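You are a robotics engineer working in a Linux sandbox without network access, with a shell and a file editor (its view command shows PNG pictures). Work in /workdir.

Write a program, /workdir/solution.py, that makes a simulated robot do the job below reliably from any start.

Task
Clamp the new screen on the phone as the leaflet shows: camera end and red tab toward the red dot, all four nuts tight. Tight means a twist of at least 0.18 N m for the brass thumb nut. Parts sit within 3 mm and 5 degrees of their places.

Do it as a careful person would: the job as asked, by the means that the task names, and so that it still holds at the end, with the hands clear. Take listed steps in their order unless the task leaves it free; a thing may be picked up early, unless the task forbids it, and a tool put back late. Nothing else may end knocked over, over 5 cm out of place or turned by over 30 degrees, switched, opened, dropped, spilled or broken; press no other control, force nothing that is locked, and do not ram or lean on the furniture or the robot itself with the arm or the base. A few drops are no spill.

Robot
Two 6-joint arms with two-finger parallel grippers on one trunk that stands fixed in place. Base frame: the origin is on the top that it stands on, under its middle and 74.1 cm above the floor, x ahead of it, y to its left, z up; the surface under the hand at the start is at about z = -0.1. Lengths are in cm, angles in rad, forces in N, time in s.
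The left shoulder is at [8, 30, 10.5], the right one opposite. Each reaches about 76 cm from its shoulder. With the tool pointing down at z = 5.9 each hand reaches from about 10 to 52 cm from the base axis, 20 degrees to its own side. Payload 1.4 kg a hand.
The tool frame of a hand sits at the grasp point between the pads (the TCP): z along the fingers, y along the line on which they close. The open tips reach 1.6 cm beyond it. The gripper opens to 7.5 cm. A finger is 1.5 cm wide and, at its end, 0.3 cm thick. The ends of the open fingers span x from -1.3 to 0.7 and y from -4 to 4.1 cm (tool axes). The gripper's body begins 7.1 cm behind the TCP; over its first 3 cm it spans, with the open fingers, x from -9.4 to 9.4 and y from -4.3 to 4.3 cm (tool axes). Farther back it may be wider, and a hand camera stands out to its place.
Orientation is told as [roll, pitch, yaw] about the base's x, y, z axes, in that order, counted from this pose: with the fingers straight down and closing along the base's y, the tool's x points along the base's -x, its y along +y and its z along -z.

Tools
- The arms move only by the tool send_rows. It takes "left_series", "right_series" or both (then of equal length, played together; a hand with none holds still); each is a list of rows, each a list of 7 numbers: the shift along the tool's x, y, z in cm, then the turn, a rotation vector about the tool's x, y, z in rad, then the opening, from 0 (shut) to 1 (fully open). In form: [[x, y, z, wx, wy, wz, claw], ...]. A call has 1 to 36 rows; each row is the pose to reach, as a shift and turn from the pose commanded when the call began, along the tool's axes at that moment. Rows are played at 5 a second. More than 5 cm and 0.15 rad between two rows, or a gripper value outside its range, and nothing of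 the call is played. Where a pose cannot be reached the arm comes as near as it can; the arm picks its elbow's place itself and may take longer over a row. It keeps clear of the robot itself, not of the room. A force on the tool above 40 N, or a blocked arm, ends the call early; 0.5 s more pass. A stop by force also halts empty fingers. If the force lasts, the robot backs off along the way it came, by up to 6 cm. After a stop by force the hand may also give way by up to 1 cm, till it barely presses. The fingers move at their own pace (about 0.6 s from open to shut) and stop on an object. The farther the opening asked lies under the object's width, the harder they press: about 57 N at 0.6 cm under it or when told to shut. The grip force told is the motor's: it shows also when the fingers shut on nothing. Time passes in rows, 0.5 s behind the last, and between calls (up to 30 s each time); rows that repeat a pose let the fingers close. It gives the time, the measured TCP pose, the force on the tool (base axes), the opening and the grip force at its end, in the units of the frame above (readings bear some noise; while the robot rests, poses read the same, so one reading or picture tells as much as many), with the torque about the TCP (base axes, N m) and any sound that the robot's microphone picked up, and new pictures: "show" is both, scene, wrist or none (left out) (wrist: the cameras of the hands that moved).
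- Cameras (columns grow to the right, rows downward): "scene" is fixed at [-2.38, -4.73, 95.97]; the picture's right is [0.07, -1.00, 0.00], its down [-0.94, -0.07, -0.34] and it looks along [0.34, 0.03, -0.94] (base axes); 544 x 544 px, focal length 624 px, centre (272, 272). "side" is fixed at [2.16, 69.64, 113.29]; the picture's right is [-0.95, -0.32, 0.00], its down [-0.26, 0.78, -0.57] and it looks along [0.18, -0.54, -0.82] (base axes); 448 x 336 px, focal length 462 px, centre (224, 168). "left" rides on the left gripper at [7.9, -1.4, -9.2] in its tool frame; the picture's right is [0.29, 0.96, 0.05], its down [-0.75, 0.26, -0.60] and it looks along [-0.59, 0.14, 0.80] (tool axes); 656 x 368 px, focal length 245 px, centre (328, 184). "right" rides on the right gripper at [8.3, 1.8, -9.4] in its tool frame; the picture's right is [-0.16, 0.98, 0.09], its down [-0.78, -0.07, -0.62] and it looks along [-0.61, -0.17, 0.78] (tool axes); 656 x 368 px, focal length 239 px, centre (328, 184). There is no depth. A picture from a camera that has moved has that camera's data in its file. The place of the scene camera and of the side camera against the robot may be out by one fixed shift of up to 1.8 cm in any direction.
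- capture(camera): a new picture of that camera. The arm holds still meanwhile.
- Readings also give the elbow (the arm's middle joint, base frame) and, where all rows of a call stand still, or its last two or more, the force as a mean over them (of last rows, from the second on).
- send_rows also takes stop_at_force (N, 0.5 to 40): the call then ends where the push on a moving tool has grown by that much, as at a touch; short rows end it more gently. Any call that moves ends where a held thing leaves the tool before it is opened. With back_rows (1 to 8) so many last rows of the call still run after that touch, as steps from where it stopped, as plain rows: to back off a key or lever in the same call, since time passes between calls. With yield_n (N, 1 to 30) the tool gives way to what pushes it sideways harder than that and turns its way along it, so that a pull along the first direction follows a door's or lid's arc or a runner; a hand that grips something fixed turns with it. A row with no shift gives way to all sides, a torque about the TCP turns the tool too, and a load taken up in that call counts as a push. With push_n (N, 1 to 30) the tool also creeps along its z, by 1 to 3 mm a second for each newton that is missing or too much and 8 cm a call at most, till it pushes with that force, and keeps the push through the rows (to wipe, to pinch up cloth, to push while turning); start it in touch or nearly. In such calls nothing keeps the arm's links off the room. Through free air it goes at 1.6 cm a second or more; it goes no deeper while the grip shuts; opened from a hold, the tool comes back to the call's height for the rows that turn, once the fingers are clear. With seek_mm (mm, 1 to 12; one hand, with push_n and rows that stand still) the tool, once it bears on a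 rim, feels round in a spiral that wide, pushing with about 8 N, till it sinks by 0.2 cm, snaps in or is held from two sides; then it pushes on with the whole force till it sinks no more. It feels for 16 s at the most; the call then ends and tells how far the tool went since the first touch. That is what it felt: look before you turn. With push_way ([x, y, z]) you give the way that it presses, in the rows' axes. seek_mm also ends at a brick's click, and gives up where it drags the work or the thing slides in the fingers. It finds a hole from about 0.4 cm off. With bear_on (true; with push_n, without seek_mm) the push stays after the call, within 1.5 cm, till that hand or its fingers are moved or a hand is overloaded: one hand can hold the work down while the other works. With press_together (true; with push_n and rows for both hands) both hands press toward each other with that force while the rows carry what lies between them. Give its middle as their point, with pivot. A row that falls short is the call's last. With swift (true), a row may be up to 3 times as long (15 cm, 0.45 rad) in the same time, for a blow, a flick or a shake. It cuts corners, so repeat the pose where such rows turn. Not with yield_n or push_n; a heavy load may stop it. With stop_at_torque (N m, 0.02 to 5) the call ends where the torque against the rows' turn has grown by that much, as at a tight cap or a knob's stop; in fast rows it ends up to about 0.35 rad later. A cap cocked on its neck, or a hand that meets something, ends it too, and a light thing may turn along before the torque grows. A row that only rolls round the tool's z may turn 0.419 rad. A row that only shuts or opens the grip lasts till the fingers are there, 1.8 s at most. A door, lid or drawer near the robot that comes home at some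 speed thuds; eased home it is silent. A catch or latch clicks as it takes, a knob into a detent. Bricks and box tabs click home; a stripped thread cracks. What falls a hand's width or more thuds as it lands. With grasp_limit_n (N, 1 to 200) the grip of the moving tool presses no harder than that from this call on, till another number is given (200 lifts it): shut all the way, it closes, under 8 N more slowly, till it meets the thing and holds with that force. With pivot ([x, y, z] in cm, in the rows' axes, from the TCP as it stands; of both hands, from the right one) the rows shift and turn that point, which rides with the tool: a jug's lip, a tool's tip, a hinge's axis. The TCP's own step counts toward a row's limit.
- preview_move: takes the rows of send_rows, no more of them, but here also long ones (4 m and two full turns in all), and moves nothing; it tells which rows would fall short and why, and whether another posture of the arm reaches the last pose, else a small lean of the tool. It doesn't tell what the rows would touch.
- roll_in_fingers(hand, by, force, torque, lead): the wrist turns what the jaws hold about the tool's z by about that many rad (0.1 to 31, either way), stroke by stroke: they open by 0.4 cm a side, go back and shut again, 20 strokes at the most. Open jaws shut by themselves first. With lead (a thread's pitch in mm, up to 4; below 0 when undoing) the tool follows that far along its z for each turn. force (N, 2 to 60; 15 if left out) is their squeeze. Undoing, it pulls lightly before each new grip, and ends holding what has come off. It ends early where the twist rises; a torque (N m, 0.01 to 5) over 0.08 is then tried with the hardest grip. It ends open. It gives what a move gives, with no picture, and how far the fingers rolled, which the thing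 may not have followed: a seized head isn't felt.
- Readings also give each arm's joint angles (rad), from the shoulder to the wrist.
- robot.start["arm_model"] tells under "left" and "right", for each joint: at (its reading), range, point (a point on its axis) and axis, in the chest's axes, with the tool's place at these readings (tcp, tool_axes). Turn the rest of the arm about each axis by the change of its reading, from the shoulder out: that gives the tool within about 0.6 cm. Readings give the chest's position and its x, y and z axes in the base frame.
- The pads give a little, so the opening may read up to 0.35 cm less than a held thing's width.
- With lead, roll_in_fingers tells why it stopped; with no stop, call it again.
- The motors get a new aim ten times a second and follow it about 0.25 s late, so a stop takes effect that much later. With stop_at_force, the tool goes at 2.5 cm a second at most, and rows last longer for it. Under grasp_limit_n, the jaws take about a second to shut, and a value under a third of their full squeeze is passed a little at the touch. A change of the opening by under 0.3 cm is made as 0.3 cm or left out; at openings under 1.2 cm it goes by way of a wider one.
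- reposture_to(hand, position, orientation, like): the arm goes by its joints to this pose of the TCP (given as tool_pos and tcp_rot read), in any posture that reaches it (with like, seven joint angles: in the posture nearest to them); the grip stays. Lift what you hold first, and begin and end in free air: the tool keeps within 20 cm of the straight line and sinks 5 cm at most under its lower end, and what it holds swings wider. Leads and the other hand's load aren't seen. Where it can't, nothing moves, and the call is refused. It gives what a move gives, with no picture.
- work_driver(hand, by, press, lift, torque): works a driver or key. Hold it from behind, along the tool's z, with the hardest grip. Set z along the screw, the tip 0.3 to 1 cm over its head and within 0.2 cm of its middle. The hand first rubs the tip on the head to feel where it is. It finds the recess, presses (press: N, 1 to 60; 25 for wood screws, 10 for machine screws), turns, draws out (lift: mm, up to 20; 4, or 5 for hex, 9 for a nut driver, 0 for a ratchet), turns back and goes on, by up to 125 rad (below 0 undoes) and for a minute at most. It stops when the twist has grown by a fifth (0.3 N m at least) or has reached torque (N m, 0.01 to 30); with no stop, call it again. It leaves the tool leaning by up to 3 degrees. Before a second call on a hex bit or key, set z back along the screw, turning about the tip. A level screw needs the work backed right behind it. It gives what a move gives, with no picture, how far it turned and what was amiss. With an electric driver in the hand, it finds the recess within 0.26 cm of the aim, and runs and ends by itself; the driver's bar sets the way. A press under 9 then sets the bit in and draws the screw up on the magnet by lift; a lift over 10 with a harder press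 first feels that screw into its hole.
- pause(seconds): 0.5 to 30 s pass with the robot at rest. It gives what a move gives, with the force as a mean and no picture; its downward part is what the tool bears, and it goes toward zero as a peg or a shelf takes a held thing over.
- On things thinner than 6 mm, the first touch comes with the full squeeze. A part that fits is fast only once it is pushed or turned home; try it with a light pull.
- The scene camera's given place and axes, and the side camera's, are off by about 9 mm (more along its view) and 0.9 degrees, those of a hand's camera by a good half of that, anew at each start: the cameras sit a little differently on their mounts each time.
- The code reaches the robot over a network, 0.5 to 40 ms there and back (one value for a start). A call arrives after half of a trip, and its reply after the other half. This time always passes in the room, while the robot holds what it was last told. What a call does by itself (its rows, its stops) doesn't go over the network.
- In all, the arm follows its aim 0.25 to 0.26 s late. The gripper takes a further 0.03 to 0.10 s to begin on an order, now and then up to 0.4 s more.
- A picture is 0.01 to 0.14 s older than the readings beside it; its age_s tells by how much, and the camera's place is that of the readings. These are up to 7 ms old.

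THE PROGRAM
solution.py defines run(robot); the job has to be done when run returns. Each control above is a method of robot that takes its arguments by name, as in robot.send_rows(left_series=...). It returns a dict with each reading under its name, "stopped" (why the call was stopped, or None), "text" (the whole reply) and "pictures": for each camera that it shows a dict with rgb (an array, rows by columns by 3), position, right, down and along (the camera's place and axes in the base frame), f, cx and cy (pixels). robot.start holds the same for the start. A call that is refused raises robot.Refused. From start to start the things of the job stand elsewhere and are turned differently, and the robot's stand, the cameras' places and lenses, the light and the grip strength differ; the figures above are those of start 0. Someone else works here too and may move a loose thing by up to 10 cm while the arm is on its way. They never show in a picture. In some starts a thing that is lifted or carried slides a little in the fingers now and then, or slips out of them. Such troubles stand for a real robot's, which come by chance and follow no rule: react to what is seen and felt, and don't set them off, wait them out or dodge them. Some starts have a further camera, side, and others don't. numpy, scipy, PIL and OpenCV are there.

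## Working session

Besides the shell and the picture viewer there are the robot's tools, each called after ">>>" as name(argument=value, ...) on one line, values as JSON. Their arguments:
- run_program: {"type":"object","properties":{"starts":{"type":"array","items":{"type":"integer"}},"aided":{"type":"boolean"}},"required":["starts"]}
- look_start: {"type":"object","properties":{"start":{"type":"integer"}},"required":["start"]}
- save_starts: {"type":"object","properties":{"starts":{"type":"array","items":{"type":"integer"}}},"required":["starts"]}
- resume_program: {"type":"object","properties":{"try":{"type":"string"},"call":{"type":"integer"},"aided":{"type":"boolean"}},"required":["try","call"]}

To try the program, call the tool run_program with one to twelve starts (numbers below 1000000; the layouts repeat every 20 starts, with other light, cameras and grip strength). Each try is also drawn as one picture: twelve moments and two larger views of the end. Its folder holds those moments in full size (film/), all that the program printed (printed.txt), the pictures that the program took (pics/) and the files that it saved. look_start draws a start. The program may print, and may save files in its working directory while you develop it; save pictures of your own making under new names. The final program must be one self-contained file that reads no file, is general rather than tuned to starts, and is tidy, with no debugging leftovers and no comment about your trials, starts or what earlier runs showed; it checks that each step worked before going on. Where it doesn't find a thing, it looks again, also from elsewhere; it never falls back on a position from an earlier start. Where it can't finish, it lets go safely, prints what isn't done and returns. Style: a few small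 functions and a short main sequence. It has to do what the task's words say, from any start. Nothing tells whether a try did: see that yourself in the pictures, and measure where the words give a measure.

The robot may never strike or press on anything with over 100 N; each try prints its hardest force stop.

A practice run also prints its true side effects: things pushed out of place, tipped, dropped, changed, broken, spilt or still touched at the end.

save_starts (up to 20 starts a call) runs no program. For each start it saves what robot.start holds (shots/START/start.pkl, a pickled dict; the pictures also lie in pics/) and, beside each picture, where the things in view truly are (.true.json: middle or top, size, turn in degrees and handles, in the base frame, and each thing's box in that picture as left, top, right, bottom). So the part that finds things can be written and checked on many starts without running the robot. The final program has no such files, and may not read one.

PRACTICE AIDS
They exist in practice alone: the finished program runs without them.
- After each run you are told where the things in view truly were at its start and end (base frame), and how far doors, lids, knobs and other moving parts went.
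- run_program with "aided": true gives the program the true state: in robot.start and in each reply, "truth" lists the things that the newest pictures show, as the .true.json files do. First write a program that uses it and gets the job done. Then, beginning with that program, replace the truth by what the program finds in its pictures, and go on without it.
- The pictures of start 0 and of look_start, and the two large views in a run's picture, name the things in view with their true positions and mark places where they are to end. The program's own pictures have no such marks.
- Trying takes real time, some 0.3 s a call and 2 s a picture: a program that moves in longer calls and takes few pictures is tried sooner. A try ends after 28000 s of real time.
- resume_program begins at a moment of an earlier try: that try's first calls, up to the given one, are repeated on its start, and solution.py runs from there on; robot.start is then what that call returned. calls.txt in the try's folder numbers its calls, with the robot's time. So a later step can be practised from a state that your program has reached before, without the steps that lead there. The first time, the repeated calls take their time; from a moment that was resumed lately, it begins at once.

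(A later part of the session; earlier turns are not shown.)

```bash
cd /workdir && cat src/45_survey.py src/50_room.py src/55_travel.py src/60_plan.py
```

```text
# ---------------------------------------------------------------- where the base and the arms truly are

class Survey:
    """A Kalman filter over both arms' joint offsets, the pose of the base and the size of the parts."""
    NOISE = np.diag(np.square([0.1, 0.1, 0.1, 0.004, 0.004, 0.005]))
    DRIFT = np.diag(np.square([0.0005] * 12 + [0.015, 0.015, 0, 0.001, 0]))
    SHOVE = np.diag(np.square([0] * 12 + [1, 1, 0, 0.1, 0]))

    def __init__(self, arms, base, scale):
        self.arms = arms
        self.adopt(np.r_[np.zeros(12), base[:3, 3], heading(base), scale])
        self.spread = np.diag(np.square([0] * 12 + [2, 2, 0.6, 0.03, 0.02]))
        for k, arm in enumerate(arms):      # the offsets turn the tool much more than they shift it
            shifts = arm.chain(arm.zero)[1][:3] / 0.8
            loose = np.diag(1 / np.square([0.04, 0.04, 0.04, 0.06, 0.06, 0.09]))
            self.spread[6 * k:6 * k + 6, 6 * k:6 * k + 6] = inv(loose + shifts.T @ shifts)

    def adopt(self, state):
        self.state, self.base, self.scale = state, frame(state[12:15], state[15] * UP), state[16]
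        self.bench = state[14] - SLAB * self.scale
        self.arms[0].offset, self.arms[1].offset = state[:6], state[6:12]

    def update(self, arm, view):
        """Take in the pose of the base as the arm's camera sees it."""
        view, before = scaled(view, 1 / self.scale), self.state

        def misfit(state):
            self.adopt(state)
            return difference(arm.pose(), self.base @ inv(arm.mount @ scaled(view, self.scale)))

        state, spread = before, self.spread + self.DRIFT
        for turn in range(3):
            miss = misfit(state)
            rates = np.transpose([(misfit(state + step) - miss) / 1e-5 for step in np.eye(17) * 1e-5])
            if turn == 0 and miss @ np.linalg.solve(rates @ spread @ rates.T + self.NOISE, miss) > 25:
                spread = spread + self.SHOVE
            gain = spread @ rates.T @ inv(rates @ spread @ rates.T + self.NOISE)
            if turn == 0: trace("survey miss", miss * [10, 10, 10, 1e3, 1e3, 1e3])  #DEV
            state = before - gain @ (miss + rates @ (before - state))
        self.spread = spread - gain @ rates @ spread
        self.adopt(state)


# ---------------------------------------------------------------- what stands where

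class Room:
    """The arms, the things as they were last seen, and the parts that are in their seats."""
    POLE = [disc(0, 0, 5.5, 0, 6), disc(0, 0, 4.5, 6, 11), disc(0, 0, 2.7, 11, 90)]
    SHOULDERS = [solid for y in (-30, 30) for solid in (box(6, y, 3.5, 10, 0, 2), disc(6, y, 6.5, 2, 12))]
    NEIGHBOURS = [box(70, y, 28, 30, 0, 30) for y in (-79, 79)]

    def __init__(self, robot):
        self.robot, self.arms = robot, [Arm(robot, "left"), Arm(robot, "right")]
        self.arms[0].berth, self.arms[1].berth = self.arms[0].swung(0.9, 24, 12), self.arms[1].swung(-0.2, 25, 12)
        self.survey = Survey(self.arms, frame(UP), 1.0)
        self.sightings = {kind: [] for kind in (LEAFLET, BASE, *PARTS)}      # pairs of score and pose
        self.placed = []                # pairs of kind and seat
        self.turned = {}                # how far the nut in a seat has been turned
        self.awkward = []               # poses of the tool that have led to trouble
        self.scene_error = np.eye(4)

    def open_seats(self, kind):
        return [seat for seat in kind.seats if (kind, seat) not in self.placed]

    def seat_pose(self, seat):
        return self.survey.base @ frame(np.multiply(seat, self.survey.scale))

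    def assembly(self, shown=()):
        """The solids of the base and its parts; of those that are not shown, only what they hide counts."""
        return BASE.solids + [solid.shifted(seat) for kind, seat in self.placed
                              for solid in (kind.solids if kind in shown else kind.bulk)]

    def things(self):
        """Kind, pose and scale of all that has been seen."""
        return [(kind, pose, 1 if kind is LEAFLET else self.survey.scale)
                for kind, sightings in self.sightings.items() for _, pose in sightings]

    def gaps(self, points, besides=()):
        """How far each point is from the nearest thing, besides those that stand at the given poses."""
        gaps = [solid.distance(points) for solid in self.POLE + self.SHOULDERS + self.NEIGHBOURS]
        for kind, pose, scale in self.things():
            local = apply(inv(pose), np.vstack([points] + [[*other[:2, 3], -9] for other in besides])) / scale
            gap = np.min([solid.distance(local) for solid in kind.bulk], axis=0) * scale
            if kind is LEAFLET or (gap[len(points):] > 0).all():
                gaps.append(gap[:len(points)])
        return np.min(gaps, axis=0)

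    def clearance(self, arm, path, width, besides):
        balls = np.vstack([arm.balls(joints, width)[5:] for joints in path])
        other_hand = apply(self.arms[arm is self.arms[0]].berth, [-2, 0, -10])
        gaps = np.minimum(self.gaps(balls[:, :3], besides), norm(balls[:, :3] - other_hand, axis=1) - 9)
        return (gaps - balls[:, 3]).min()

    def strain(self, arm, tool, width):
        """How ill a pose of the tool suits an arm: 0 if it is reached with room to spare."""
        if abs(arm.twist(tool)) > 2.3 or arm.reach(tool @ frame([-4.4, 0, -16.5])) > 61:
            return 99
        joints, miss = arm.solve(tool, 0.05)
        if miss > 1:
            return 99
        cramped = max(0, 1.5 - self.clearance(arm, [joints], width, [tool]))
        tried = sum(norm(difference(tool, other) * [1, 1, 1, 10, 10, 10]) < 3 for other in self.awkward)
        return 30 * miss + 3 * arm.solve(raised(tool, 4), joints=joints)[1] + 5 * cramped ** 2 + 2 * tried

    def scene(self):
        photo = Photo(self.robot.capture(camera="scene")["pictures"]["scene"])
        photo.pose = self.scene_error @ photo.pose
        for arm in self.arms:
            photo.cover_balls(arm.balls(arm.joints, arm.width))
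        trace_photo(None, photo)  #DEV
        return photo

    def note(self, photo, kinds, middle=(35, 0), span=48):
        """Take in where the picture shows things of these kinds; what it does not show is remembered."""
        scale = self.survey.scale
        for kind in kinds:
            for other, pose, size in self.things():
                if other is LEAFLET and kind is not LEAFLET:
                    photo.cover(pose, [solid.vertices() for solid in other.bulk])
                elif other is BASE and not kind.ways:
                    photo.cover(pose, [disc(x, y, 1.2, 0, 5.5).vertices() * size for x, y in STUDS])
            found = sweep(photo, kind.signs, kind.yaws, np.r_[middle, self.survey.bench + kind.level], span,
                          1 if kind is LEAFLET else scale)
            trace("  sweep", kind.name, [(round(float(s), 2), p[:2, 3].round(1).tolist()) for s, p in found if s > kind.sure - 0.1])  #DEV
            new = [(score, pose) for score, pose in found if score > kind.sure]
            old = [(min(score, kind.sure + 0.05), pose) for score, pose in self.sightings[kind]
                   if all(apart(pose, other) > 2.5 for _, other in new)]
            self.sightings[kind] = sorted(new + old, key=lambda sighting: -sighting[0])[:len(self.open_seats(kind))]


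# ---------------------------------------------------------------- getting about

def travel(room, arm, goal):
    """Go up, across and down to the goal, round anything tall, with the other arm out of the way."""
    if goal is not arm.berth:
        park(room, room.arms[arm is room.arms[0]])
    height, width, ends = room.survey.bench + 11, 7.5 * arm.claw or arm.width, (arm.pose(), goal)
    first, last = (raised(pose, max(0, height - pose[2, 3])) for pose in ends)
    wanted = min(1.8, room.clearance(arm, [arm.solve(pose)[0] for pose in (first, last)], width, ends)) - 0.3
    detours = [[]] + [[arm.swung(bearing, reach, height, twist)] for twist in (0, 1.3, -1.3) for reach in (28, 21, 36)
                      for bearing in np.linspace(arm.bearing(first), arm.bearing(last), 3)]

    def lack(detour):
        path = arm.path([*detour, last], 5, arm.solve(first)[0])
        inside = min(arm.reach(first), arm.reach(last), 19) - 1 - min(arm.reach(arm.pose(joints)) for joints in path)
        return max(inside / 4, wanted - room.clearance(arm, path, width, ends))

    missing, detour = cheapest(((lack(detour), detour) for detour in detours), 0)
    if detour or missing > 0: trace("  detour", missing, wanted, [p[:3, 3] for p in detour])  #DEV
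    arm.move(first, *detour, last, goal)


def park(room, *arms):
    for arm in arms:
        if not arm.parked:
            travel(room, arm, arm.berth)
            arm.parked = True


def views(room):
    """Pictures of the bench from ever more places, each with the middle and span of what it shows."""
    yield room.scene(),
    park(room, *room.arms)
    yield room.scene(),
    for (bearing, reach, twist), arm in product(((0.5, 24, 0), (0, 22, 1.3), (0, 22, -1.3), (0, 36, 0), (1, 24, 0),
                                                (0.6, 34, 0), (1, 22, 1.3), (-0.4, 24, 0)), room.arms[::-1]):
        inward = -np.sign(arm.points[0, 1])
        tool = arm.swung(inward * bearing, reach, room.survey.bench + 12, inward * twist)
        if room.strain(arm, tool, arm.width) < 8:
            travel(room, arm, tool)
            yield arm.look(), tool[:2, 3], 24
            yield room.scene(),


def find(room, kind):
    """Where a thing of this kind is; it is looked for from other places until it shows."""
    for photo, *area in views(room):
        room.note(photo, PARTS[PARTS.index(kind):] if kind in PARTS and not area else [kind], *area)
        if room.sightings[kind]:
            return room.sightings[kind][0][1]
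    raise Trouble(f"no {kind.name} is to be seen")


def see_base(room, arm, photo):
    """The pose of the base in a picture of the hand's camera, which also improves the survey."""
    survey, solids = room.survey, room.assembly([PLATE])
    fit = photo.fit(solids, survey.base, survey.scale, [0.5] * 3 + [0.02, 0.02, 0.03], reaches=(10, 8, 5, 3, 2, 2))
    if fit.share < 0.6:
        start = photo.slide(solids, scaled(inv(photo.pose) @ survey.base, 1 / survey.scale), 4)
        wide = photo.fit(solids, survey.base, survey.scale, [2] * 3 + [0.1] * 3, start, (20, 14, 10, 8, 5, 3, 2, 2))
        fit = max(fit, wide, key=lambda fit: fit.count)
    trace("  base", fit.share, fit.count)  #DEV
    if fit.share < 0.45:
        raise Trouble("the base is not where it was")
    if not room.open_seats(PLATE):      # the plate has play on the studs, so it must not have the last word
        first = fit  #DEV
        fit = photo.fit(room.assembly(), fit.pose, survey.scale, [0.1, 0.1, 0.02, 0.002, 0.002, 0.01], reaches=(3, 2, 2))
        trace("  base2", fit.share, fit.count, difference(first.pose, fit.pose) * MM)  #DEV
    view = inv(photo.pose) @ fit.pose
    survey.update(arm, view)
    room.sightings[BASE] = [(1, survey.base)]
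    return arm.pose() @ arm.mount @ view


def get_bearings(room):
    """Find leaflet and base, and learn from several views of the base where the hands and cameras truly are."""
    park(room, *room.arms)
    find(room, LEAFLET)
    guess, photo = find(room, BASE), room.scene()
    ray = (photo.fit(BASE.solids, guess, 1, [2, 2, 10, 0.001, 0.001, 0.1]).pose - photo.pose)[:3, 3]
    scale = (guess - photo.pose)[2, 3] / ray[2]
    survey = room.survey = Survey(room.arms, guess, scale)
    TR["survey"] = survey; trace("scale", scale, guess[:3, 3])  #DEV
    for arm in room.arms[::-1]:
        arm.calibrate()
        for twist in (0, 1.2, -1.2):
            tools = [tool_at(survey.base[:3, 3] + (8 if twist else 10) * UP, arm.bearing(survey.base) + twist * share)
                     @ frame([back, aside, 0]) for share in (1, 0.5) for back in (3.5, 0) for aside in (0, 3, -3)]
            travel(room, arm, cheapest(((-room.clearance(arm, [arm.solve(tool)[0]], 7.5, [survey.base]), tool)
                                        for tool in tools), -3)[1])
            see_base(room, arm, arm.look())
            fit = photo.fit(BASE.solids, guess, survey.scale, [2, 2, 4, 0.001, 0.001, 0.1])
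            error = frame((survey.base - fit.pose)[:3, 3])
            room.sightings[LEAFLET] = [(1, error @ inv(room.scene_error) @ room.sightings[LEAFLET][0][1])]
            room.scene_error = error
    trace("survey", survey.state[:12] * 1e3, survey.state[12:16], survey.scale, error[:3, 3], true("base"))  #DEV
    return True


# ---------------------------------------------------------------- choosing an arm and a grip

Hold = namedtuple("Hold", "arm lean grip")              # grip: the pose of the tool on the part
Move = namedtuple("Move", "hold start end seat")        # without a seat, the part is laid down to be taken anew


def holds(room, kind):
    flips = (0, np.pi) if kind.ways == 1 else (0,)
    leans = (0, 0.2, -0.2, 0.4, -0.4) + (() if kind.ways else (0.55, -0.55, 0.68, -0.65))
    height = kind.tips * room.survey.scale + 0.6
    return [Hold(arm, lean, tool_at((height + 0.45 * abs(lean)) * UP, flip, lean) @ frame(-UP))
            for lean, arm, flip in product(leans, room.arms, flips)]


def opening(room, kind):
    return min(7.5, kind.width * room.survey.scale + 1.7)


def stroke(room, arm, seat):
    """The yaws, from high to low, through which a hand can turn round a stud."""
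    pose = raised(room.seat_pose(seat), 2.2)
    yaws = arm.bearing(pose) + np.arange(2.2, -2.3, -0.13)
    runs = groupby(yaws, lambda yaw: room.strain(arm, tool_at(pose[:3, 3], yaw), opening(room, NUT)) < 1.5)
    return max((list(run) for free, run in runs if free), key=len, default=[])


def best_turn(room, kind, hold, pose, twist=0.0):
    """What it costs to hold a part at a pose, and which of its like turns costs least."""
    def cost(tool):
        return (room.strain(hold.arm, tool, opening(room, kind)) + 6 * abs(hold.lean)
                + 0.5 * (abs(hold.arm.twist(tool)) - twist) ** 2 + 0.03 * abs(hold.arm.reach(tool) - 28))

    return cheapest((cost(turned @ hold.grip), turned) for turned in turns(pose, kind.ways or 16))


def best_seat(room, kind, hold):
    """What it costs to put a part in with this hold, its pose there, and the seat."""
    offers = []
    for seat in room.open_seats(kind):
        pose = room.seat_pose(seat)
        if hold.lean and not kind.ways:
            offers.append((99, pose, seat))
        elif kind is NUT:
            yaws = stroke(room, hold.arm, seat)[2:] or [0]
            offers.append((5000 / len(yaws) ** 2.5, frame(pose[:3, 3], yaws[0] * UP), seat))
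        else:
            offers.append((*best_turn(room, kind, hold, pose, 0 if kind.ways else 1.4), seat))
    return cheapest(offers)


def bare_spots(room, kind, start):
    """Poses on the bench where the scene camera sees room for a part and the fingers."""
    park(room, *room.arms)
    photo = room.scene()
    room.note(photo, PARTS[PARTS.index(kind) + 1:])
    shade = np.log(photo.rgb + 20)
    busy = (cv2.morphologyEx(shade, cv2.MORPH_GRADIENT, np.ones((3, 3))).max(2) > 0.2) | (photo.covered > 0)
    half = kind.bulk[0].ring.max(0) * room.survey.scale + 1.5
    patch = np.array([[x, y, 0] for x in np.linspace(-half[0], half[0], 25) for y in np.linspace(-half[1], half[1], 15)])
    for x, y in product(range(10, 48, 3), range(-39, 42, 3)):
        if room.gaps(np.array([[x, y, -9]]))[0] > half[1]:
            for spot in turns(frame([x, y, room.survey.bench], heading(start) * UP), 12 if kind.ways else 1):
                points = apply(spot, patch)
                if busy[photo.index(photo.pixels(apply(inv(photo.pose), points)))].mean() < 0.02 and room.gaps(points).min() > 0:
                    yield spot


def plan(room, kind, start):
    """The best move toward a seat: straight there, or to a spot where an arm gets a better grip."""
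    options = [(hold, best_turn(room, kind, hold, start), best_seat(room, kind, hold)) for hold in holds(room, kind)]
    direct = cheapest((take[0] + put[0], Move(hold, take[1], *put[1:])) for hold, take, put in options)
    takers, putters = (sorted(options, key=lambda option: option[k][0])[:4 if kind.ways else 2] for k in (1, 2))
    bound = takers[0][1][0] + putters[0][2][0] + 7

    def relay(spot):
        firsts = [(hold, take, best_turn(room, kind, hold, spot)) for hold, take, _ in takers]
        cost, move = cheapest((take[0] + lay[0], Move(hold, take[1], lay[1], None)) for hold, take, lay in firsts)
        if cost < 99:
            cost += min(best_turn(room, kind, hold, spot)[0] + put[0] for hold, _, put in putters)
        return cost + 4, move

    trace("  direct", direct[0], bound)  #DEV
    if direct[0] > bound:
        spots = sorted(bare_spots(room, kind, start), key=lambda spot: apart(spot, start) + apart(spot, room.survey.base))
        direct = cheapest([direct, cheapest(map(relay, spots), bound)])
    cost, move = direct
    trace("PLAN", kind.name, cost, move.hold.arm.side, move.hold.lean, *[(p[:2, 3].round(1).tolist(), round(float(move.hold.arm.reach(p))), round(float(move.hold.arm.twist(p @ move.hold.grip)), 1)) for p in (move.start, move.end)], move.seat)  #DEV
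    if cost > 60:
        raise Trouble(f"neither arm can get at the {kind.name}")
    return move
```

```bash
cd /workdir && cat src/70_handling.py src/80_nuts.py src/90_run.py dev/trace.py dev/skip.py dev.sh tr.sh
```

```text
# ---------------------------------------------------------------- taking parts and putting them in

Load = namedtuple("Load", "kind pose origin")           # a held part, its pose in the tool's frame, and where it lay
SHIFTS = [np.array([x, y, 0]) for x, y in ((0, 0), (1, 0), (-1, 0), (0, 1), (0, -1), (1, 1), (-1, -1), (1, -1), (-1, 1))]


def see_part(room, arm, kind, guess, span):
    """The pose of a loose part, up to span from the guess."""
    doubt = [1, 1, 1, 0.02, 0.02, 0.1] if kind.ways else [1, 1, 0.15, 0.02, 0.02, 0.001]
    fit = arm.look().search(kind.solids, guess, room.survey.scale, doubt, span)
    trace("  see", kind.name, fit.share, fit.count, difference(guess, fit.pose) * MM, near(kind, guess))  #DEV
    if fit.share < 0.42:
        room.sightings[kind].pop(0)
        raise Trouble(f"the {kind.name} is not where it was")
    room.sightings[kind][0] = 1, fit.pose if kind.ways else levelled(fit.pose)
    return room.sightings[kind][0][1]


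def see_load(room, arm, photo):
    """Measure how the part sits in the fingers, and mask it in the picture."""
    kind, scale = arm.load.kind, room.survey.scale
    doubt = [0.4, 0.3, 0.3, 0.04, 0.04, 0.1] if kind.ways else [0.1, 0.1, 0.002, 0.005, 0.005, 0.001]
    fit = photo.fit(kind.solids, arm.pose() @ arm.load.pose, scale, doubt, reaches=(5, 3, 2, 2))
    if kind.ways and fit.share < 0.6:
        fit = photo.search(kind.solids, arm.pose() @ arm.load.pose, scale, doubt, 1.5)
    trace("  held", fit.share, fit.count, difference(arm.pose() @ arm.load.pose, fit.pose) * MM, arm.width / scale, near(kind, fit.pose))  #DEV
    if abs(arm.width - kind.width * scale) > 0.4 or kind.ways and fit.share < 0.4:
        raise Trouble(f"the {kind.name} is not held well")
    arm.load = arm.load._replace(pose=inv(arm.pose()) @ fit.pose)
    photo.cover(fit.pose, [solid.vertices() * scale for solid in kind.bulk])


def touch_bench(room, hold, kind, pose):
    """A small part's distance does not show well, so feel for the bench beside it. Tell the part's pose."""
    arm, scale = hold.arm, room.survey.scale
    ray = pose[:3, 3] + kind.height * scale * UP - (arm.pose() @ arm.mount)[:3, 3]
    arm.creep(raised(pose @ hold.grip, 1 - kind.tips * scale))
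    arm.lower(raised(pose @ hold.grip, -1.2 - kind.tips * scale))
    trace("  bench", arm.tip_height() - pose[2, 3], arm.tip_height() - room.survey.bench)  #DEV
    pose = frame(ray * (arm.tip_height() - pose[2, 3]) / ray[2]) @ pose
    doubt = [0.3, 0.3, 0.001] if hold.lean < 0.3 else [0.03, 0.3, 0.3]
    return levelled(arm.look().fit(kind.solids, pose, scale, doubt + [0.001] * 3, reaches=(5, 3, 2, 2)).pose)


def pick(room, kind, move):
    arm, lean, grip = move.hold
    scale, pose = room.survey.scale, move.start
    top, arm.claw = (kind.height - kind.tips) * scale, opening(room, kind) / 7.5
    travel(room, arm, raised(pose @ grip, top + 3))
    pose = see_part(room, arm, kind, pose, 2.5)
    arm.creep(raised(pose @ grip, top + 1 + max(lean, 0)))
    pose = see_part(room, arm, kind, pose, 0.6)
    if not kind.ways and pose[2, 3] < room.survey.bench + 1.2:
        pose = touch_bench(room, move.hold, kind, pose)
        arm.creep(raised(pose @ grip, 0.15))
    arm.settle(pose @ grip)
    trace("  down", difference(arm.pose(), pose @ grip) * MM)  #DEV
    arm.grip(0, kind.force, 6)
    held = inv(arm.pose()) @ pose
    held[1, 3] = 0
    arm.load = Load(kind, held, room.sightings[kind].pop(0)[1])
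    arm.move(raised(arm.pose(), 3), pace=1)
    see_load(room, arm, arm.look())


def let_go(arm, gap=1.0):
    """Open the fingers a little and draw them up. Tell where the part was."""
    pose, arm.load = arm.pose() @ arm.load.pose, None
    arm.grip(arm.width + gap, rows=3)
    arm.move(raised(arm.pose(), 4), pace=1)
    return pose


def lay_down(room, arm, pose):
    kind, tool = arm.load.kind, pose @ inv(arm.load.pose)
    travel(room, arm, raised(tool, 1.8))
    gap = arm.lower(raised(tool, -1))
    trace("  laid", gap - 1)  #DEV
    room.sightings[kind].insert(0, (1, levelled(let_go(arm))))


def aim_at_seat(room, arm, seat):
    """The pose of the tool that brings its load to the entry above a seat, which is a pose in the base's frame."""
    photo, kind = arm.look(), arm.load.kind
    see_load(room, arm, photo)
    place = (room.survey.base if kind is PLATE else see_base(room, arm, photo)) @ seat      # the plate hides the base
    if not kind.ways:
        place = place @ frame(turn=heading(inv(place) @ arm.pose() @ arm.load.pose) * UP)
    trace("  off", difference(place, arm.pose() @ arm.load.pose) * MM)  #DEV
    return place @ frame(kind.entry * room.survey.scale * UP) @ inv(arm.load.pose)


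def sink(room, arm, entry):
    """Lower the load from the entry, easing it past a ledge. Tell whether it went in."""
    depth = arm.load.kind.entry * room.survey.scale - arm.load.kind.release
    target = raised(entry, -depth)
    target[:2, 3] = arm.pose()[:2, 3]
    for shift in SHIFTS:
        gap = arm.lower(target @ frame(0.28 * shift))
        trace("  sink", gap, depth)  #DEV
        if not 0.42 < gap < depth - 0.8:
            break
    return gap < max(0.6, depth - 0.8)


def put_in(room, arm, move):
    kind, seat = arm.load.kind, inv(room.survey.base) @ move.end
    seat[:3, 3] = np.multiply(move.seat, room.survey.scale)
    if kind.ways:
        seat = frame(seat[:3, 3], np.round(heading(seat) / np.pi) * np.pi * UP)
    hover = raised(room.survey.base @ seat, kind.entry * room.survey.scale + 1.6) @ inv(arm.load.pose)
    travel(room, arm, hover)
    for shift in SHIFTS[:9 if kind is PLATE else 5]:
        arm.poise(aim_at_seat(room, arm, seat), 0.7)
        entry = aim_at_seat(room, arm, seat) @ frame(0.17 * shift)
        arm.trim(entry, arm.load.pose[:3, 3], not kind.ways)
        arm.dip((arm.pose() - entry)[2, 3] + 0.35)
        trace("  DIP", difference(entry @ arm.load.pose, arm.pose() @ arm.load.pose) * MM)  #DEV
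        if start_thread(room, arm, move.seat) if kind is NUT else sink(room, arm, entry):
            return let_go(arm, 1.6 if kind is NUT else 1)
        arm.move(raised(arm.pose(), 1), hover, pace=1)
    raise Trouble(f"the {kind.name} does not go in")


def check_seated(room, arm, kind, seat, released):
    """See that a part lies in its seat; if it still lies where it was released, it counts as loose again."""
    photo, scale = arm.look(), room.survey.scale
    place = see_base(room, arm, photo) @ frame(np.multiply(seat, scale))
    doubt = [0.3, 0.3, 0.2, 0.05, 0.05, 0.05] if kind.ways else [0.05, 0.05, 0.3, 0.01, 0.01, 0.001]
    fit = max((photo.fit(kind.solids, guess, scale, doubt) for guess in (place, released)), key=lambda fit: fit.count)
    trace("SEATED", kind.name, fit.share, fit.count, difference(place, fit.pose)[:3] * 10, tilt(fit.pose), near(kind, place))  #DEV
    high = (fit.pose - place)[2, 3] > (0.35 if kind.ways else 1.2)
    if fit.share < 0.2 or high or apart(place, fit.pose) > 0.3 or tilt(fit.pose) > 0.05:
        room.placed.remove((kind, seat))
        room.sightings[kind].insert(0, (1, levelled(fit.pose)))
        raise Trouble(f"the {kind.name} does not lie in its seat")


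def bring(room, kind):
    """Take a part one move toward its seat. Tell whether it has arrived."""
    move = plan(room, kind, find(room, kind))
    arm = move.hold.arm
    if kind is PLATE and move.seat:     # it will go on unseen, so survey the base from that very pose first
        for height in (6, 3):
            travel(room, arm, raised(move.end @ move.hold.grip, height))
            see_base(room, arm, arm.look())
    room.awkward.append(move.start @ move.hold.grip)
    pick(room, kind, move)
    room.awkward.pop()
    if move.seat:
        released = put_in(room, arm, move)
        room.placed.append((kind, move.seat))
        check_seated(room, arm, kind, move.seat, released)
    else:
        lay_down(room, arm, move.end)
    return bool(move.seat)


# ---------------------------------------------------------------- the nuts

LEAD = 0.1 / (2 * np.pi)        # cm that a nut sinks for each rad
TIGHT = 0.3                     # N m by which the twist has to rise above that of free turning


def start_thread(room, arm, seat):
    """Turn the nut while pressing it on its stud. Tell whether it then withstands a light pull."""
    yaws, nut = stroke(room, arm, seat)[2:], arm.pose() @ arm.load.pose
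    middle = np.r_[nut[:2, 3], arm.pose()[2, 3] - 0.35]
    arm.move(*(tool_at(middle, yaw) for yaw in yaws))
    height, room.turned[seat] = arm.pose()[2, 3], np.ptp(yaws)
    for lift in (0.3, 0.6, 0.6):
        arm.creep(tool_at([*middle[:2], height + lift], yaws[-1]))
    trace("  THREAD", (height - middle[2] - 0.35) * 10, (arm.pose()[2, 3] - height) * 10, arm.width)  #DEV
    return arm.pose()[2, 3] < height + 0.15


def turn_tight(arm, middle, yaws):
    """Turn in short steps, the first with open fingers to learn the friction. Tell whether the twist rose enough."""
    twists = []
    for yaw in yaws[1:]:
        arm.move(tool_at(middle, yaw))
        twists.append(arm.reply[arm.side + "_torque"][2])
        if twists[-1] > max(np.median(twists[:1] + twists[:-4]), 0.08) + TIGHT:
            trace("  TWISTS", len(twists), twists[-7:], arm.width)  #DEV
            return True
        if arm.claw:
            arm.grip(0, 45, 5)
    trace("  twists", min(twists), np.median(twists), max(twists), arm.width)  #DEV
    return False


def screw_down(room, seat):
    """Turn a nut down, stroke by stroke: briskly while it must be loose, and then by feel until it is tight."""
    if seat in room.open_seats(NUT):
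        return bring(room, NUT) and False
    place, width = room.seat_pose(seat), opening(room, NUT)
    arm = max(room.arms, key=lambda arm: len(stroke(room, arm, seat)[:28]) - 0.1 * abs(arm.reach(place) - 28))
    yaws, thread, arm.claw = stroke(room, arm, seat), (NUT.entry * room.survey.scale - 0.06) / LEAD, width / 7.5
    travel(room, arm, tool_at(place[:3, 3] + 5.5 * UP, yaws[0]))
    check_seated(room, arm, NUT, seat, raised(place, NUT.release))
    arm.settle(tool_at(room.seat_pose(seat)[:3, 3] + 4.2 * UP, yaws[0]))
    while room.turned[seat] < thread + 25:
        to_go = thread - room.turned[seat]
        place = see_base(room, arm, arm.look()) @ frame(np.multiply(seat, room.survey.scale))
        middle = place[:3, 3] + (1.6 + max(0.5, to_go * LEAD + 0.15)) * UP
        trace("  NUT", to_go, difference(arm.pose(), place)[:3] * 10, near(NUT, place))  #DEV
        arm.settle(tool_at(middle, yaws[0]))
        trace("  centred", difference(arm.pose(), place)[:3] * 10)  #DEV
        room.turned[seat] += np.ptp(yaws)
        if to_go > np.ptp(yaws) + 3:
            arm.grip(0, 18, 5)
            arm.move(*(tool_at(middle, yaw) for yaw in yaws[1:]))
        elif turn_tight(arm, middle, yaws):
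            arm.grip(width, rows=3)
            arm.move(raised(arm.pose(), 4), pace=1)
            return True
        trace("  turned", difference(arm.pose(), place)[:3] * 10, arm.width, arm.reply[arm.side + "_torque"][2])  #DEV
        arm.grip(width, rows=3)
        arm.move(*(tool_at(middle + 0.3 * UP, yaw) for yaw in yaws[::-1]))
    raise Trouble("a nut does not get tight")


# ---------------------------------------------------------------- the job

def recover(room):
    """Put back what is held and clear the hands away."""
    for arm in room.arms:
        if arm.load and arm.width > 0.8:
            lay_down(room, arm, arm.load.origin)
        arm.load = None
        if not arm.claw:
            arm.grip(arm.width + 1.6, rows=3)
    park(room, *room.arms)


def persist(room, step, *arguments):
    """Repeat a step until it has worked, clearing up after each trouble."""
    trouble = None
    for _ in range(8):
        try:
            if trouble:
                recover(room)
            trouble = None
            trace("=====", step.__name__, *[getattr(a, "name", a) for a in arguments])  #DEV
            if step(room, *arguments):
                return
        except (Trouble, room.robot.Refused) as error:
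            trouble = error
            trace("TROUBLE", error)  #DEV
            print(f"Trying again: {error}.")
    raise Trouble(trouble or "no way was found")


def run(robot):
    robot = Spy(robot)  #DEV
    room = Room(robot)
    try:
        persist(room, get_bearings)
        for kind in PARTS:
            for _ in kind.seats:
                persist(room, bring, kind)
        for seat in 2 * NUT.seats:
            if TR.get("skip"): break  #DEV
            persist(room, screw_down, seat)
        print("The screen is clamped and all four nuts are tight.")
    except Trouble as trouble:
        print(f"Not done: {trouble}.")
    recover(room)
import pickle, os, time
np.set_printoptions(precision=2, suppress=True, linewidth=200)
TR = dict(n=0, log=None, robot=None, last=None, calls=0, t=0)
def trace(*a):
    if TR['log'] is None: TR['log'] = open('trace.txt', 'w')
    print(f"[{TR['calls']} {TR['t']:.0f}s]", *[round(float(x), 3) if isinstance(x, (float, np.floating)) else x for x in a], file=TR['log'], flush=True)
def trace_move(arm):
    r = arm.reply; TR['t'] = r['t']
    if TR['t'] > TR.get('cap', 2600): raise SystemError('dev time cap')
    with open('moves.pkl', 'ab') as f: pickle.dump((TR['calls'], arm.side, arm.aim, arm.joints, r[arm.side + '_ft_force'], r[arm.side + '_torque'], arm.chain(arm.joints)), f)
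    trace('  mv', arm.side[0], arm.pose()[:3, 3], 'lag', ((arm.aim - arm.joints) * 1000).round().astype(int), 'F', r[arm.side + '_ft_force'], 'w', arm.width, r[arm.side + '_grasp_force'],
          [(k, v) for k, v in r.items() if not k.startswith(('left_', 'right_', 'chest', 'text', 'truth', 'pictures')) and 'joints allow' not in k and k != 't' and v] or '')
def trace_photo(arm, photo):
    os.makedirs('dbg', exist_ok=True)
    photo.name = f"dbg/{TR['calls']:04d}_{arm.side[0] if arm else 's'}"
    if not arm: pickle.dump(dict(pic=TR["last"], pose=photo.pose, covered=np.packbits(photo.covered)), open(photo.name + ".pkl", "wb"))
    if arm: pickle.dump(dict(pic=TR['last'], pose=photo.pose, mount=arm.mount, width=arm.width, joints=arm.joints, offset=arm.offset, side=arm.side, state=TR['survey'].state if TR.get('survey') else None), open(photo.name + '.pkl', 'wb'))
def trace_fit(photo, at, met):
    if not hasattr(photo, 'name'): return
    if not hasattr(photo, 'im'):
        im = np.clip(photo.rgb[:, :, ::-1], 0, 255).astype(np.uint8)
        photo.im = cv2.resize(im, None, fx=2, fy=2, interpolation=cv2.INTER_CUBIC)
    for p, g in zip(at, met):
        cv2.circle(photo.im, tuple((np.clip((p + .5) * 2 - .5, -99, 3000) * 4).round().astype(int).tolist()), 3, (255, 0, 255) if g else (0, 255, 255), -1, cv2.LINE_AA, 2)
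    cv2.imwrite(photo.name + '.jpg', photo.im, [cv2.IMWRITE_JPEG_QUALITY, 88])
class Spy:
    def __init__(s, robot): s.r = robot; s.start = robot.start; s.Refused = robot.Refused; s.truth = robot.start.get('truth'); TR['robot'] = s
    def __getattr__(s, name):
        def call(**k):
            r = getattr(s.r, name)(**k); TR['calls'] += 1
            if r.get('pictures'):
                p = list(r['pictures'].values())[0]
                TR['last'] = dict(p, rgb=None, png=sorted(os.listdir('pics'), key=lambda f: (int(f.split('_')[0]), f.endswith('png')))[-1])
                s.truth = r.get('truth')
            return r
        return call
def true(name):
    return [(t['centre'], t['yaw'], t['tilt']) for t in (TR['robot'].truth or []) if name in t['name'].split()]
MM = np.array([10, 10, 10, 1e3, 1e3, 1e3])
def near(kind, pose):
    return sorted(true(kind.name), key=lambda t: norm(t[0] - pose[:3, 3]))[:1]
TR.update(skip=True, cap=1100)
#!/bin/sh
# dev build: sources + tracing + an experiment
cd /workdir && cat src/*.py dev/trace.py "$@" > solution.py
#!/bin/sh
# tr.sh RUN PATTERN [width]: grep a trace
grep -hE "$2" /workdir/runs/$1*/trace.txt | sed -E 's/ +/ /g; s/\[ /[/g' | cut -c1-${3:-190}
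```

```bash
cd /workdir && for s in 41 42 48; do echo == $s; ./tr.sh 027_start$s 'SEATED sleeve|TROUBLE|STOP' 200 | head -20; done
```

```text
== 41
[52 92s] STOP t: 91.7
[52 92s] TROUBLE the left arm was stopped (stopped in row 6 (left hand): the held thing left the tool; the commanded pose is now the measured one)
[72 131s] STOP t: 131.0
[72 131s] TROUBLE the left arm was stopped (stopped in row 11 (left hand): the held thing left the tool; the commanded pose is now the measured one)
[87 161s] TROUBLE the phone is not where it was
[241 357s] SEATED sleeve 0.548 57 [0.69 0.57 25.79] 0.011 [([35.0, 18.3, 4.9], -148.0, 0)]
[241 357s] TROUBLE the sleeve does not lie in its seat
[283 409s] SEATED sleeve 0.488 45 [0.48 -0.52 -0.13] 0.004 [([27.8, 6.1, 2.2], -2.0, 0)]
[332 470s] SEATED sleeve 0.585 56 [0.55 0.14 25.48] 0.011 [([34.9, 18.2, 2.2], -143.0, 0)]
[332 470s] TROUBLE the sleeve does not lie in its seat
[420 565s] TROUBLE the sleeve does not go in
[518 677s] TROUBLE the sleeve does not go in
[603 773s] TROUBLE the sleeve does not go in
[693 875s] TROUBLE the sleeve does not go in
[794 988s] TROUBLE the sleeve does not go in
[888 1093s] TROUBLE the sleeve does not go in
== 42
[159 212s] SEATED sleeve 0.717 69 [-0.28 0.92 25.83] 0.017 [([17.7, 7.4, 4.9], 1.0, 0)]
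[159 212s] TROUBLE the sleeve does not lie in its seat
[214 278s] SEATED sleeve 0.592 61 [0.46 0.12 28.34] 0.009 [([17.6, 7.4, 2.1], -24.0, 0)]
[214 278s] TROUBLE the sleeve does not lie in its seat
[291 366s] TROUBLE the sleeve does not go in
[383 470s] TROUBLE the sleeve does not go in
[478 576s] TROUBLE the sleeve does not go in
[567 677s] TROUBLE the sleeve does not go in
[669 792s] TROUBLE the sleeve does not go in
[765 900s] TROUBLE the sleeve does not go in
== 48
[208 252s] SEATED sleeve 0.503 49 [0.39 -0.46 0.22] 0.006 [([26.7, -9.4, 2.4], -43.0, 0)]
[249 301s] SEATED sleeve 0.637 70 [0.24 0.1 0.6 ] 0.005 [([26.0, 0.2, 2.4], -73.0, 0)]
[297 359s] SEATED sleeve 0.142 18 [0.97 0.58 22.42] 0.021 [([35.5, -8.8, 4.9], -43.0, 0)]
[297 359s] TROUBLE the sleeve does not lie in its seat
[347 417s] SEATED sleeve 0.34 34 [-0.04 0.12 -1.08] 0.003 [([35.4, -8.8, 2.4], -43.0, 0)]
[388 464s] SEATED sleeve 0.766 71 [0.2 -0.28 23.34] 0.017 [([34.8, 0.8, 4.9], -77.0, 1)]
[388 464s] TROUBLE the sleeve does not lie in its seat
[433 518s] SEATED sleeve 0.557 54 [0.51 0.35 -0.56] 0.005 [([34.7, 0.8, 2.4], 160.0, 0)]
[636 815s] TROUBLE no nut is to be seen
[702 933s] TROUBLE no nut is to be seen
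[768 1051s] TROUBLE no nut is to be seen
```

```bash
cd /workdir && cat dev/lib.py ed.py mont.py
```

```text
import pickle,sys,glob,json,os,re
for f in sorted(glob.glob('/workdir/src/*.py')): exec(compile(open(f).read(),f,'exec'))
sys.path.append('/workdir');from mont import mont
np.set_printoptions(precision=3,suppress=True,linewidth=190)
def trace(*a): pass
def trace_fit(photo,at,met): photo.marks=getattr(photo,'marks',[])+[(at,met)]
def load(path):
    d=pickle.load(open(path if path.endswith('pkl') else path+'.pkl','rb'));run=os.path.dirname(os.path.dirname(path))
    d['pic']['rgb']=cv2.imread(f"{run}/pics/{d['pic']['png']}")[:,:,::-1]
    ph=Photo(d['pic']);ph.pose=d['pose'];ph.d=d;ph.tool=d['pose']@inv(d['mount']);ph.cover(ph.tool,Fingers(d['width']).hulls());return ph
def draw(ph,z=2,last=None):
    im=cv2.resize(np.clip(ph.rgb[:,:,::-1],0,255).astype(np.uint8),None,fx=z,fy=z,interpolation=cv2.INTER_CUBIC)
    for at,met in getattr(ph,'marks',[])[last:]:
        for p,g in zip(at,met): cv2.circle(im,tuple((np.clip((p+.5)*z-.5,-99,4000)*4).round().astype(int).tolist()),4,(255,0,255) if g else (0,255,255),-1,cv2.LINE_AA,2)
    return im
def rect(ph,P,hx,hy,res,sc=1):
    x,y=np.meshgrid(np.arange(-hx,hx,res),-np.arange(-hy,hy,res))
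    uv=ph.pixels(apply(inv(ph.pose)@P,np.stack([x,y,0*x],-1)*sc)).astype(np.float32)
    return np.clip(cv2.remap(ph.rgb,uv,None,cv2.INTER_CUBIC)[:,:,::-1],0,255).astype(np.uint8)
def moves(run):
    out=[];f=open(f'/workdir/runs/{run}/moves.pkl','rb')
    while 1:
        try: out.append(pickle.load(f))
        except EOFError: return out
def truth(i):
    out={}
    for c in ('scene','side','left','right'):
        T=json.load(open(f'/workdir/shots/{i}/pics/000_{c}.true.json'));T=T if isinstance(T,list) else T.get('things',T)
        for t in T:
            L=out.setdefault(t['name'].split()[-1] if 'leaflet' not in t['name'] or 'press' in t['name'] else 'other',[])
            if not any(t['centre']==u['centre'] for u in L): t['cam']=c;t['pose']=frame(t['centre'][:2]+[t['foot_top_z'][0]],np.radians(t['yaw'])*UP);L.append(t)
    return out
def start(i): return pickle.load(open(f'/workdir/shots/{i}/start.pkl','rb'))
import glob
def sub(a, b):
    hits=[p for p in sorted(glob.glob('/workdir/src/*.py')) if a in open(p).read()]
    assert len(hits)==1 and open(hits[0]).read().count(a)==1,(hits,a)
    s=open(hits[0]).read();open(hits[0],'w').write(s.replace(a,b))
def fn(name, text):
    """replace a whole def (top level or method) by text"""
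    import re
    for p in sorted(glob.glob('/workdir/src/*.py')):
        s=open(p).read();m=re.search(r'^( *)def '+name+r'\(.*\n(?:\1 +.*\n|\n(?=\1 ))*',s,re.M)
        if m: open(p,'w').write(s[:m.start()]+text.lstrip('\n')+(s[m.end():] if text else s[m.end():].lstrip('\n')));return
    raise KeyError(name)
#!/usr/bin/env python3
"""mont.py out cols scale files...  (file may be path:x0,y0,x1,y1)"""
import sys,cv2,numpy as np,os
def mont(ims,cols,out,scale=1,names=None):
    ims=[cv2.resize(i,None,fx=scale,fy=scale,interpolation=cv2.INTER_CUBIC if scale>1 else cv2.INTER_AREA) if scale!=1 else i.copy() for i in ims]
    h=max(i.shape[0] for i in ims);w=max(i.shape[1] for i in ims)
    rows=(len(ims)+cols-1)//cols
    M=np.zeros((rows*h,cols*w,3),np.uint8)
    for k,i in enumerate(ims):
        if names: cv2.putText(i,names[k],(3,12),0,.42,(0,0,0),3);cv2.putText(i,names[k],(3,12),0,.42,(0,255,255),1)
        M[k//cols*h:k//cols*h+i.shape[0],k%cols*w:k%cols*w+i.shape[1]]=i
    cv2.imwrite(out,M)
if __name__=='__main__':
    ims=[];names=[]
    for f in sys.argv[4:]:
        f,_,c=f.partition(':'); i=cv2.imread(f)
        if c: x0,y0,x1,y1=map(int,c.split(',')); i=i[y0:y1,x0:x1]
        ims.append(i);names.append(os.path.basename(f)[:-4])
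    mont(ims,int(sys.argv[2]),sys.argv[1],float(sys.argv[3]),names)
```

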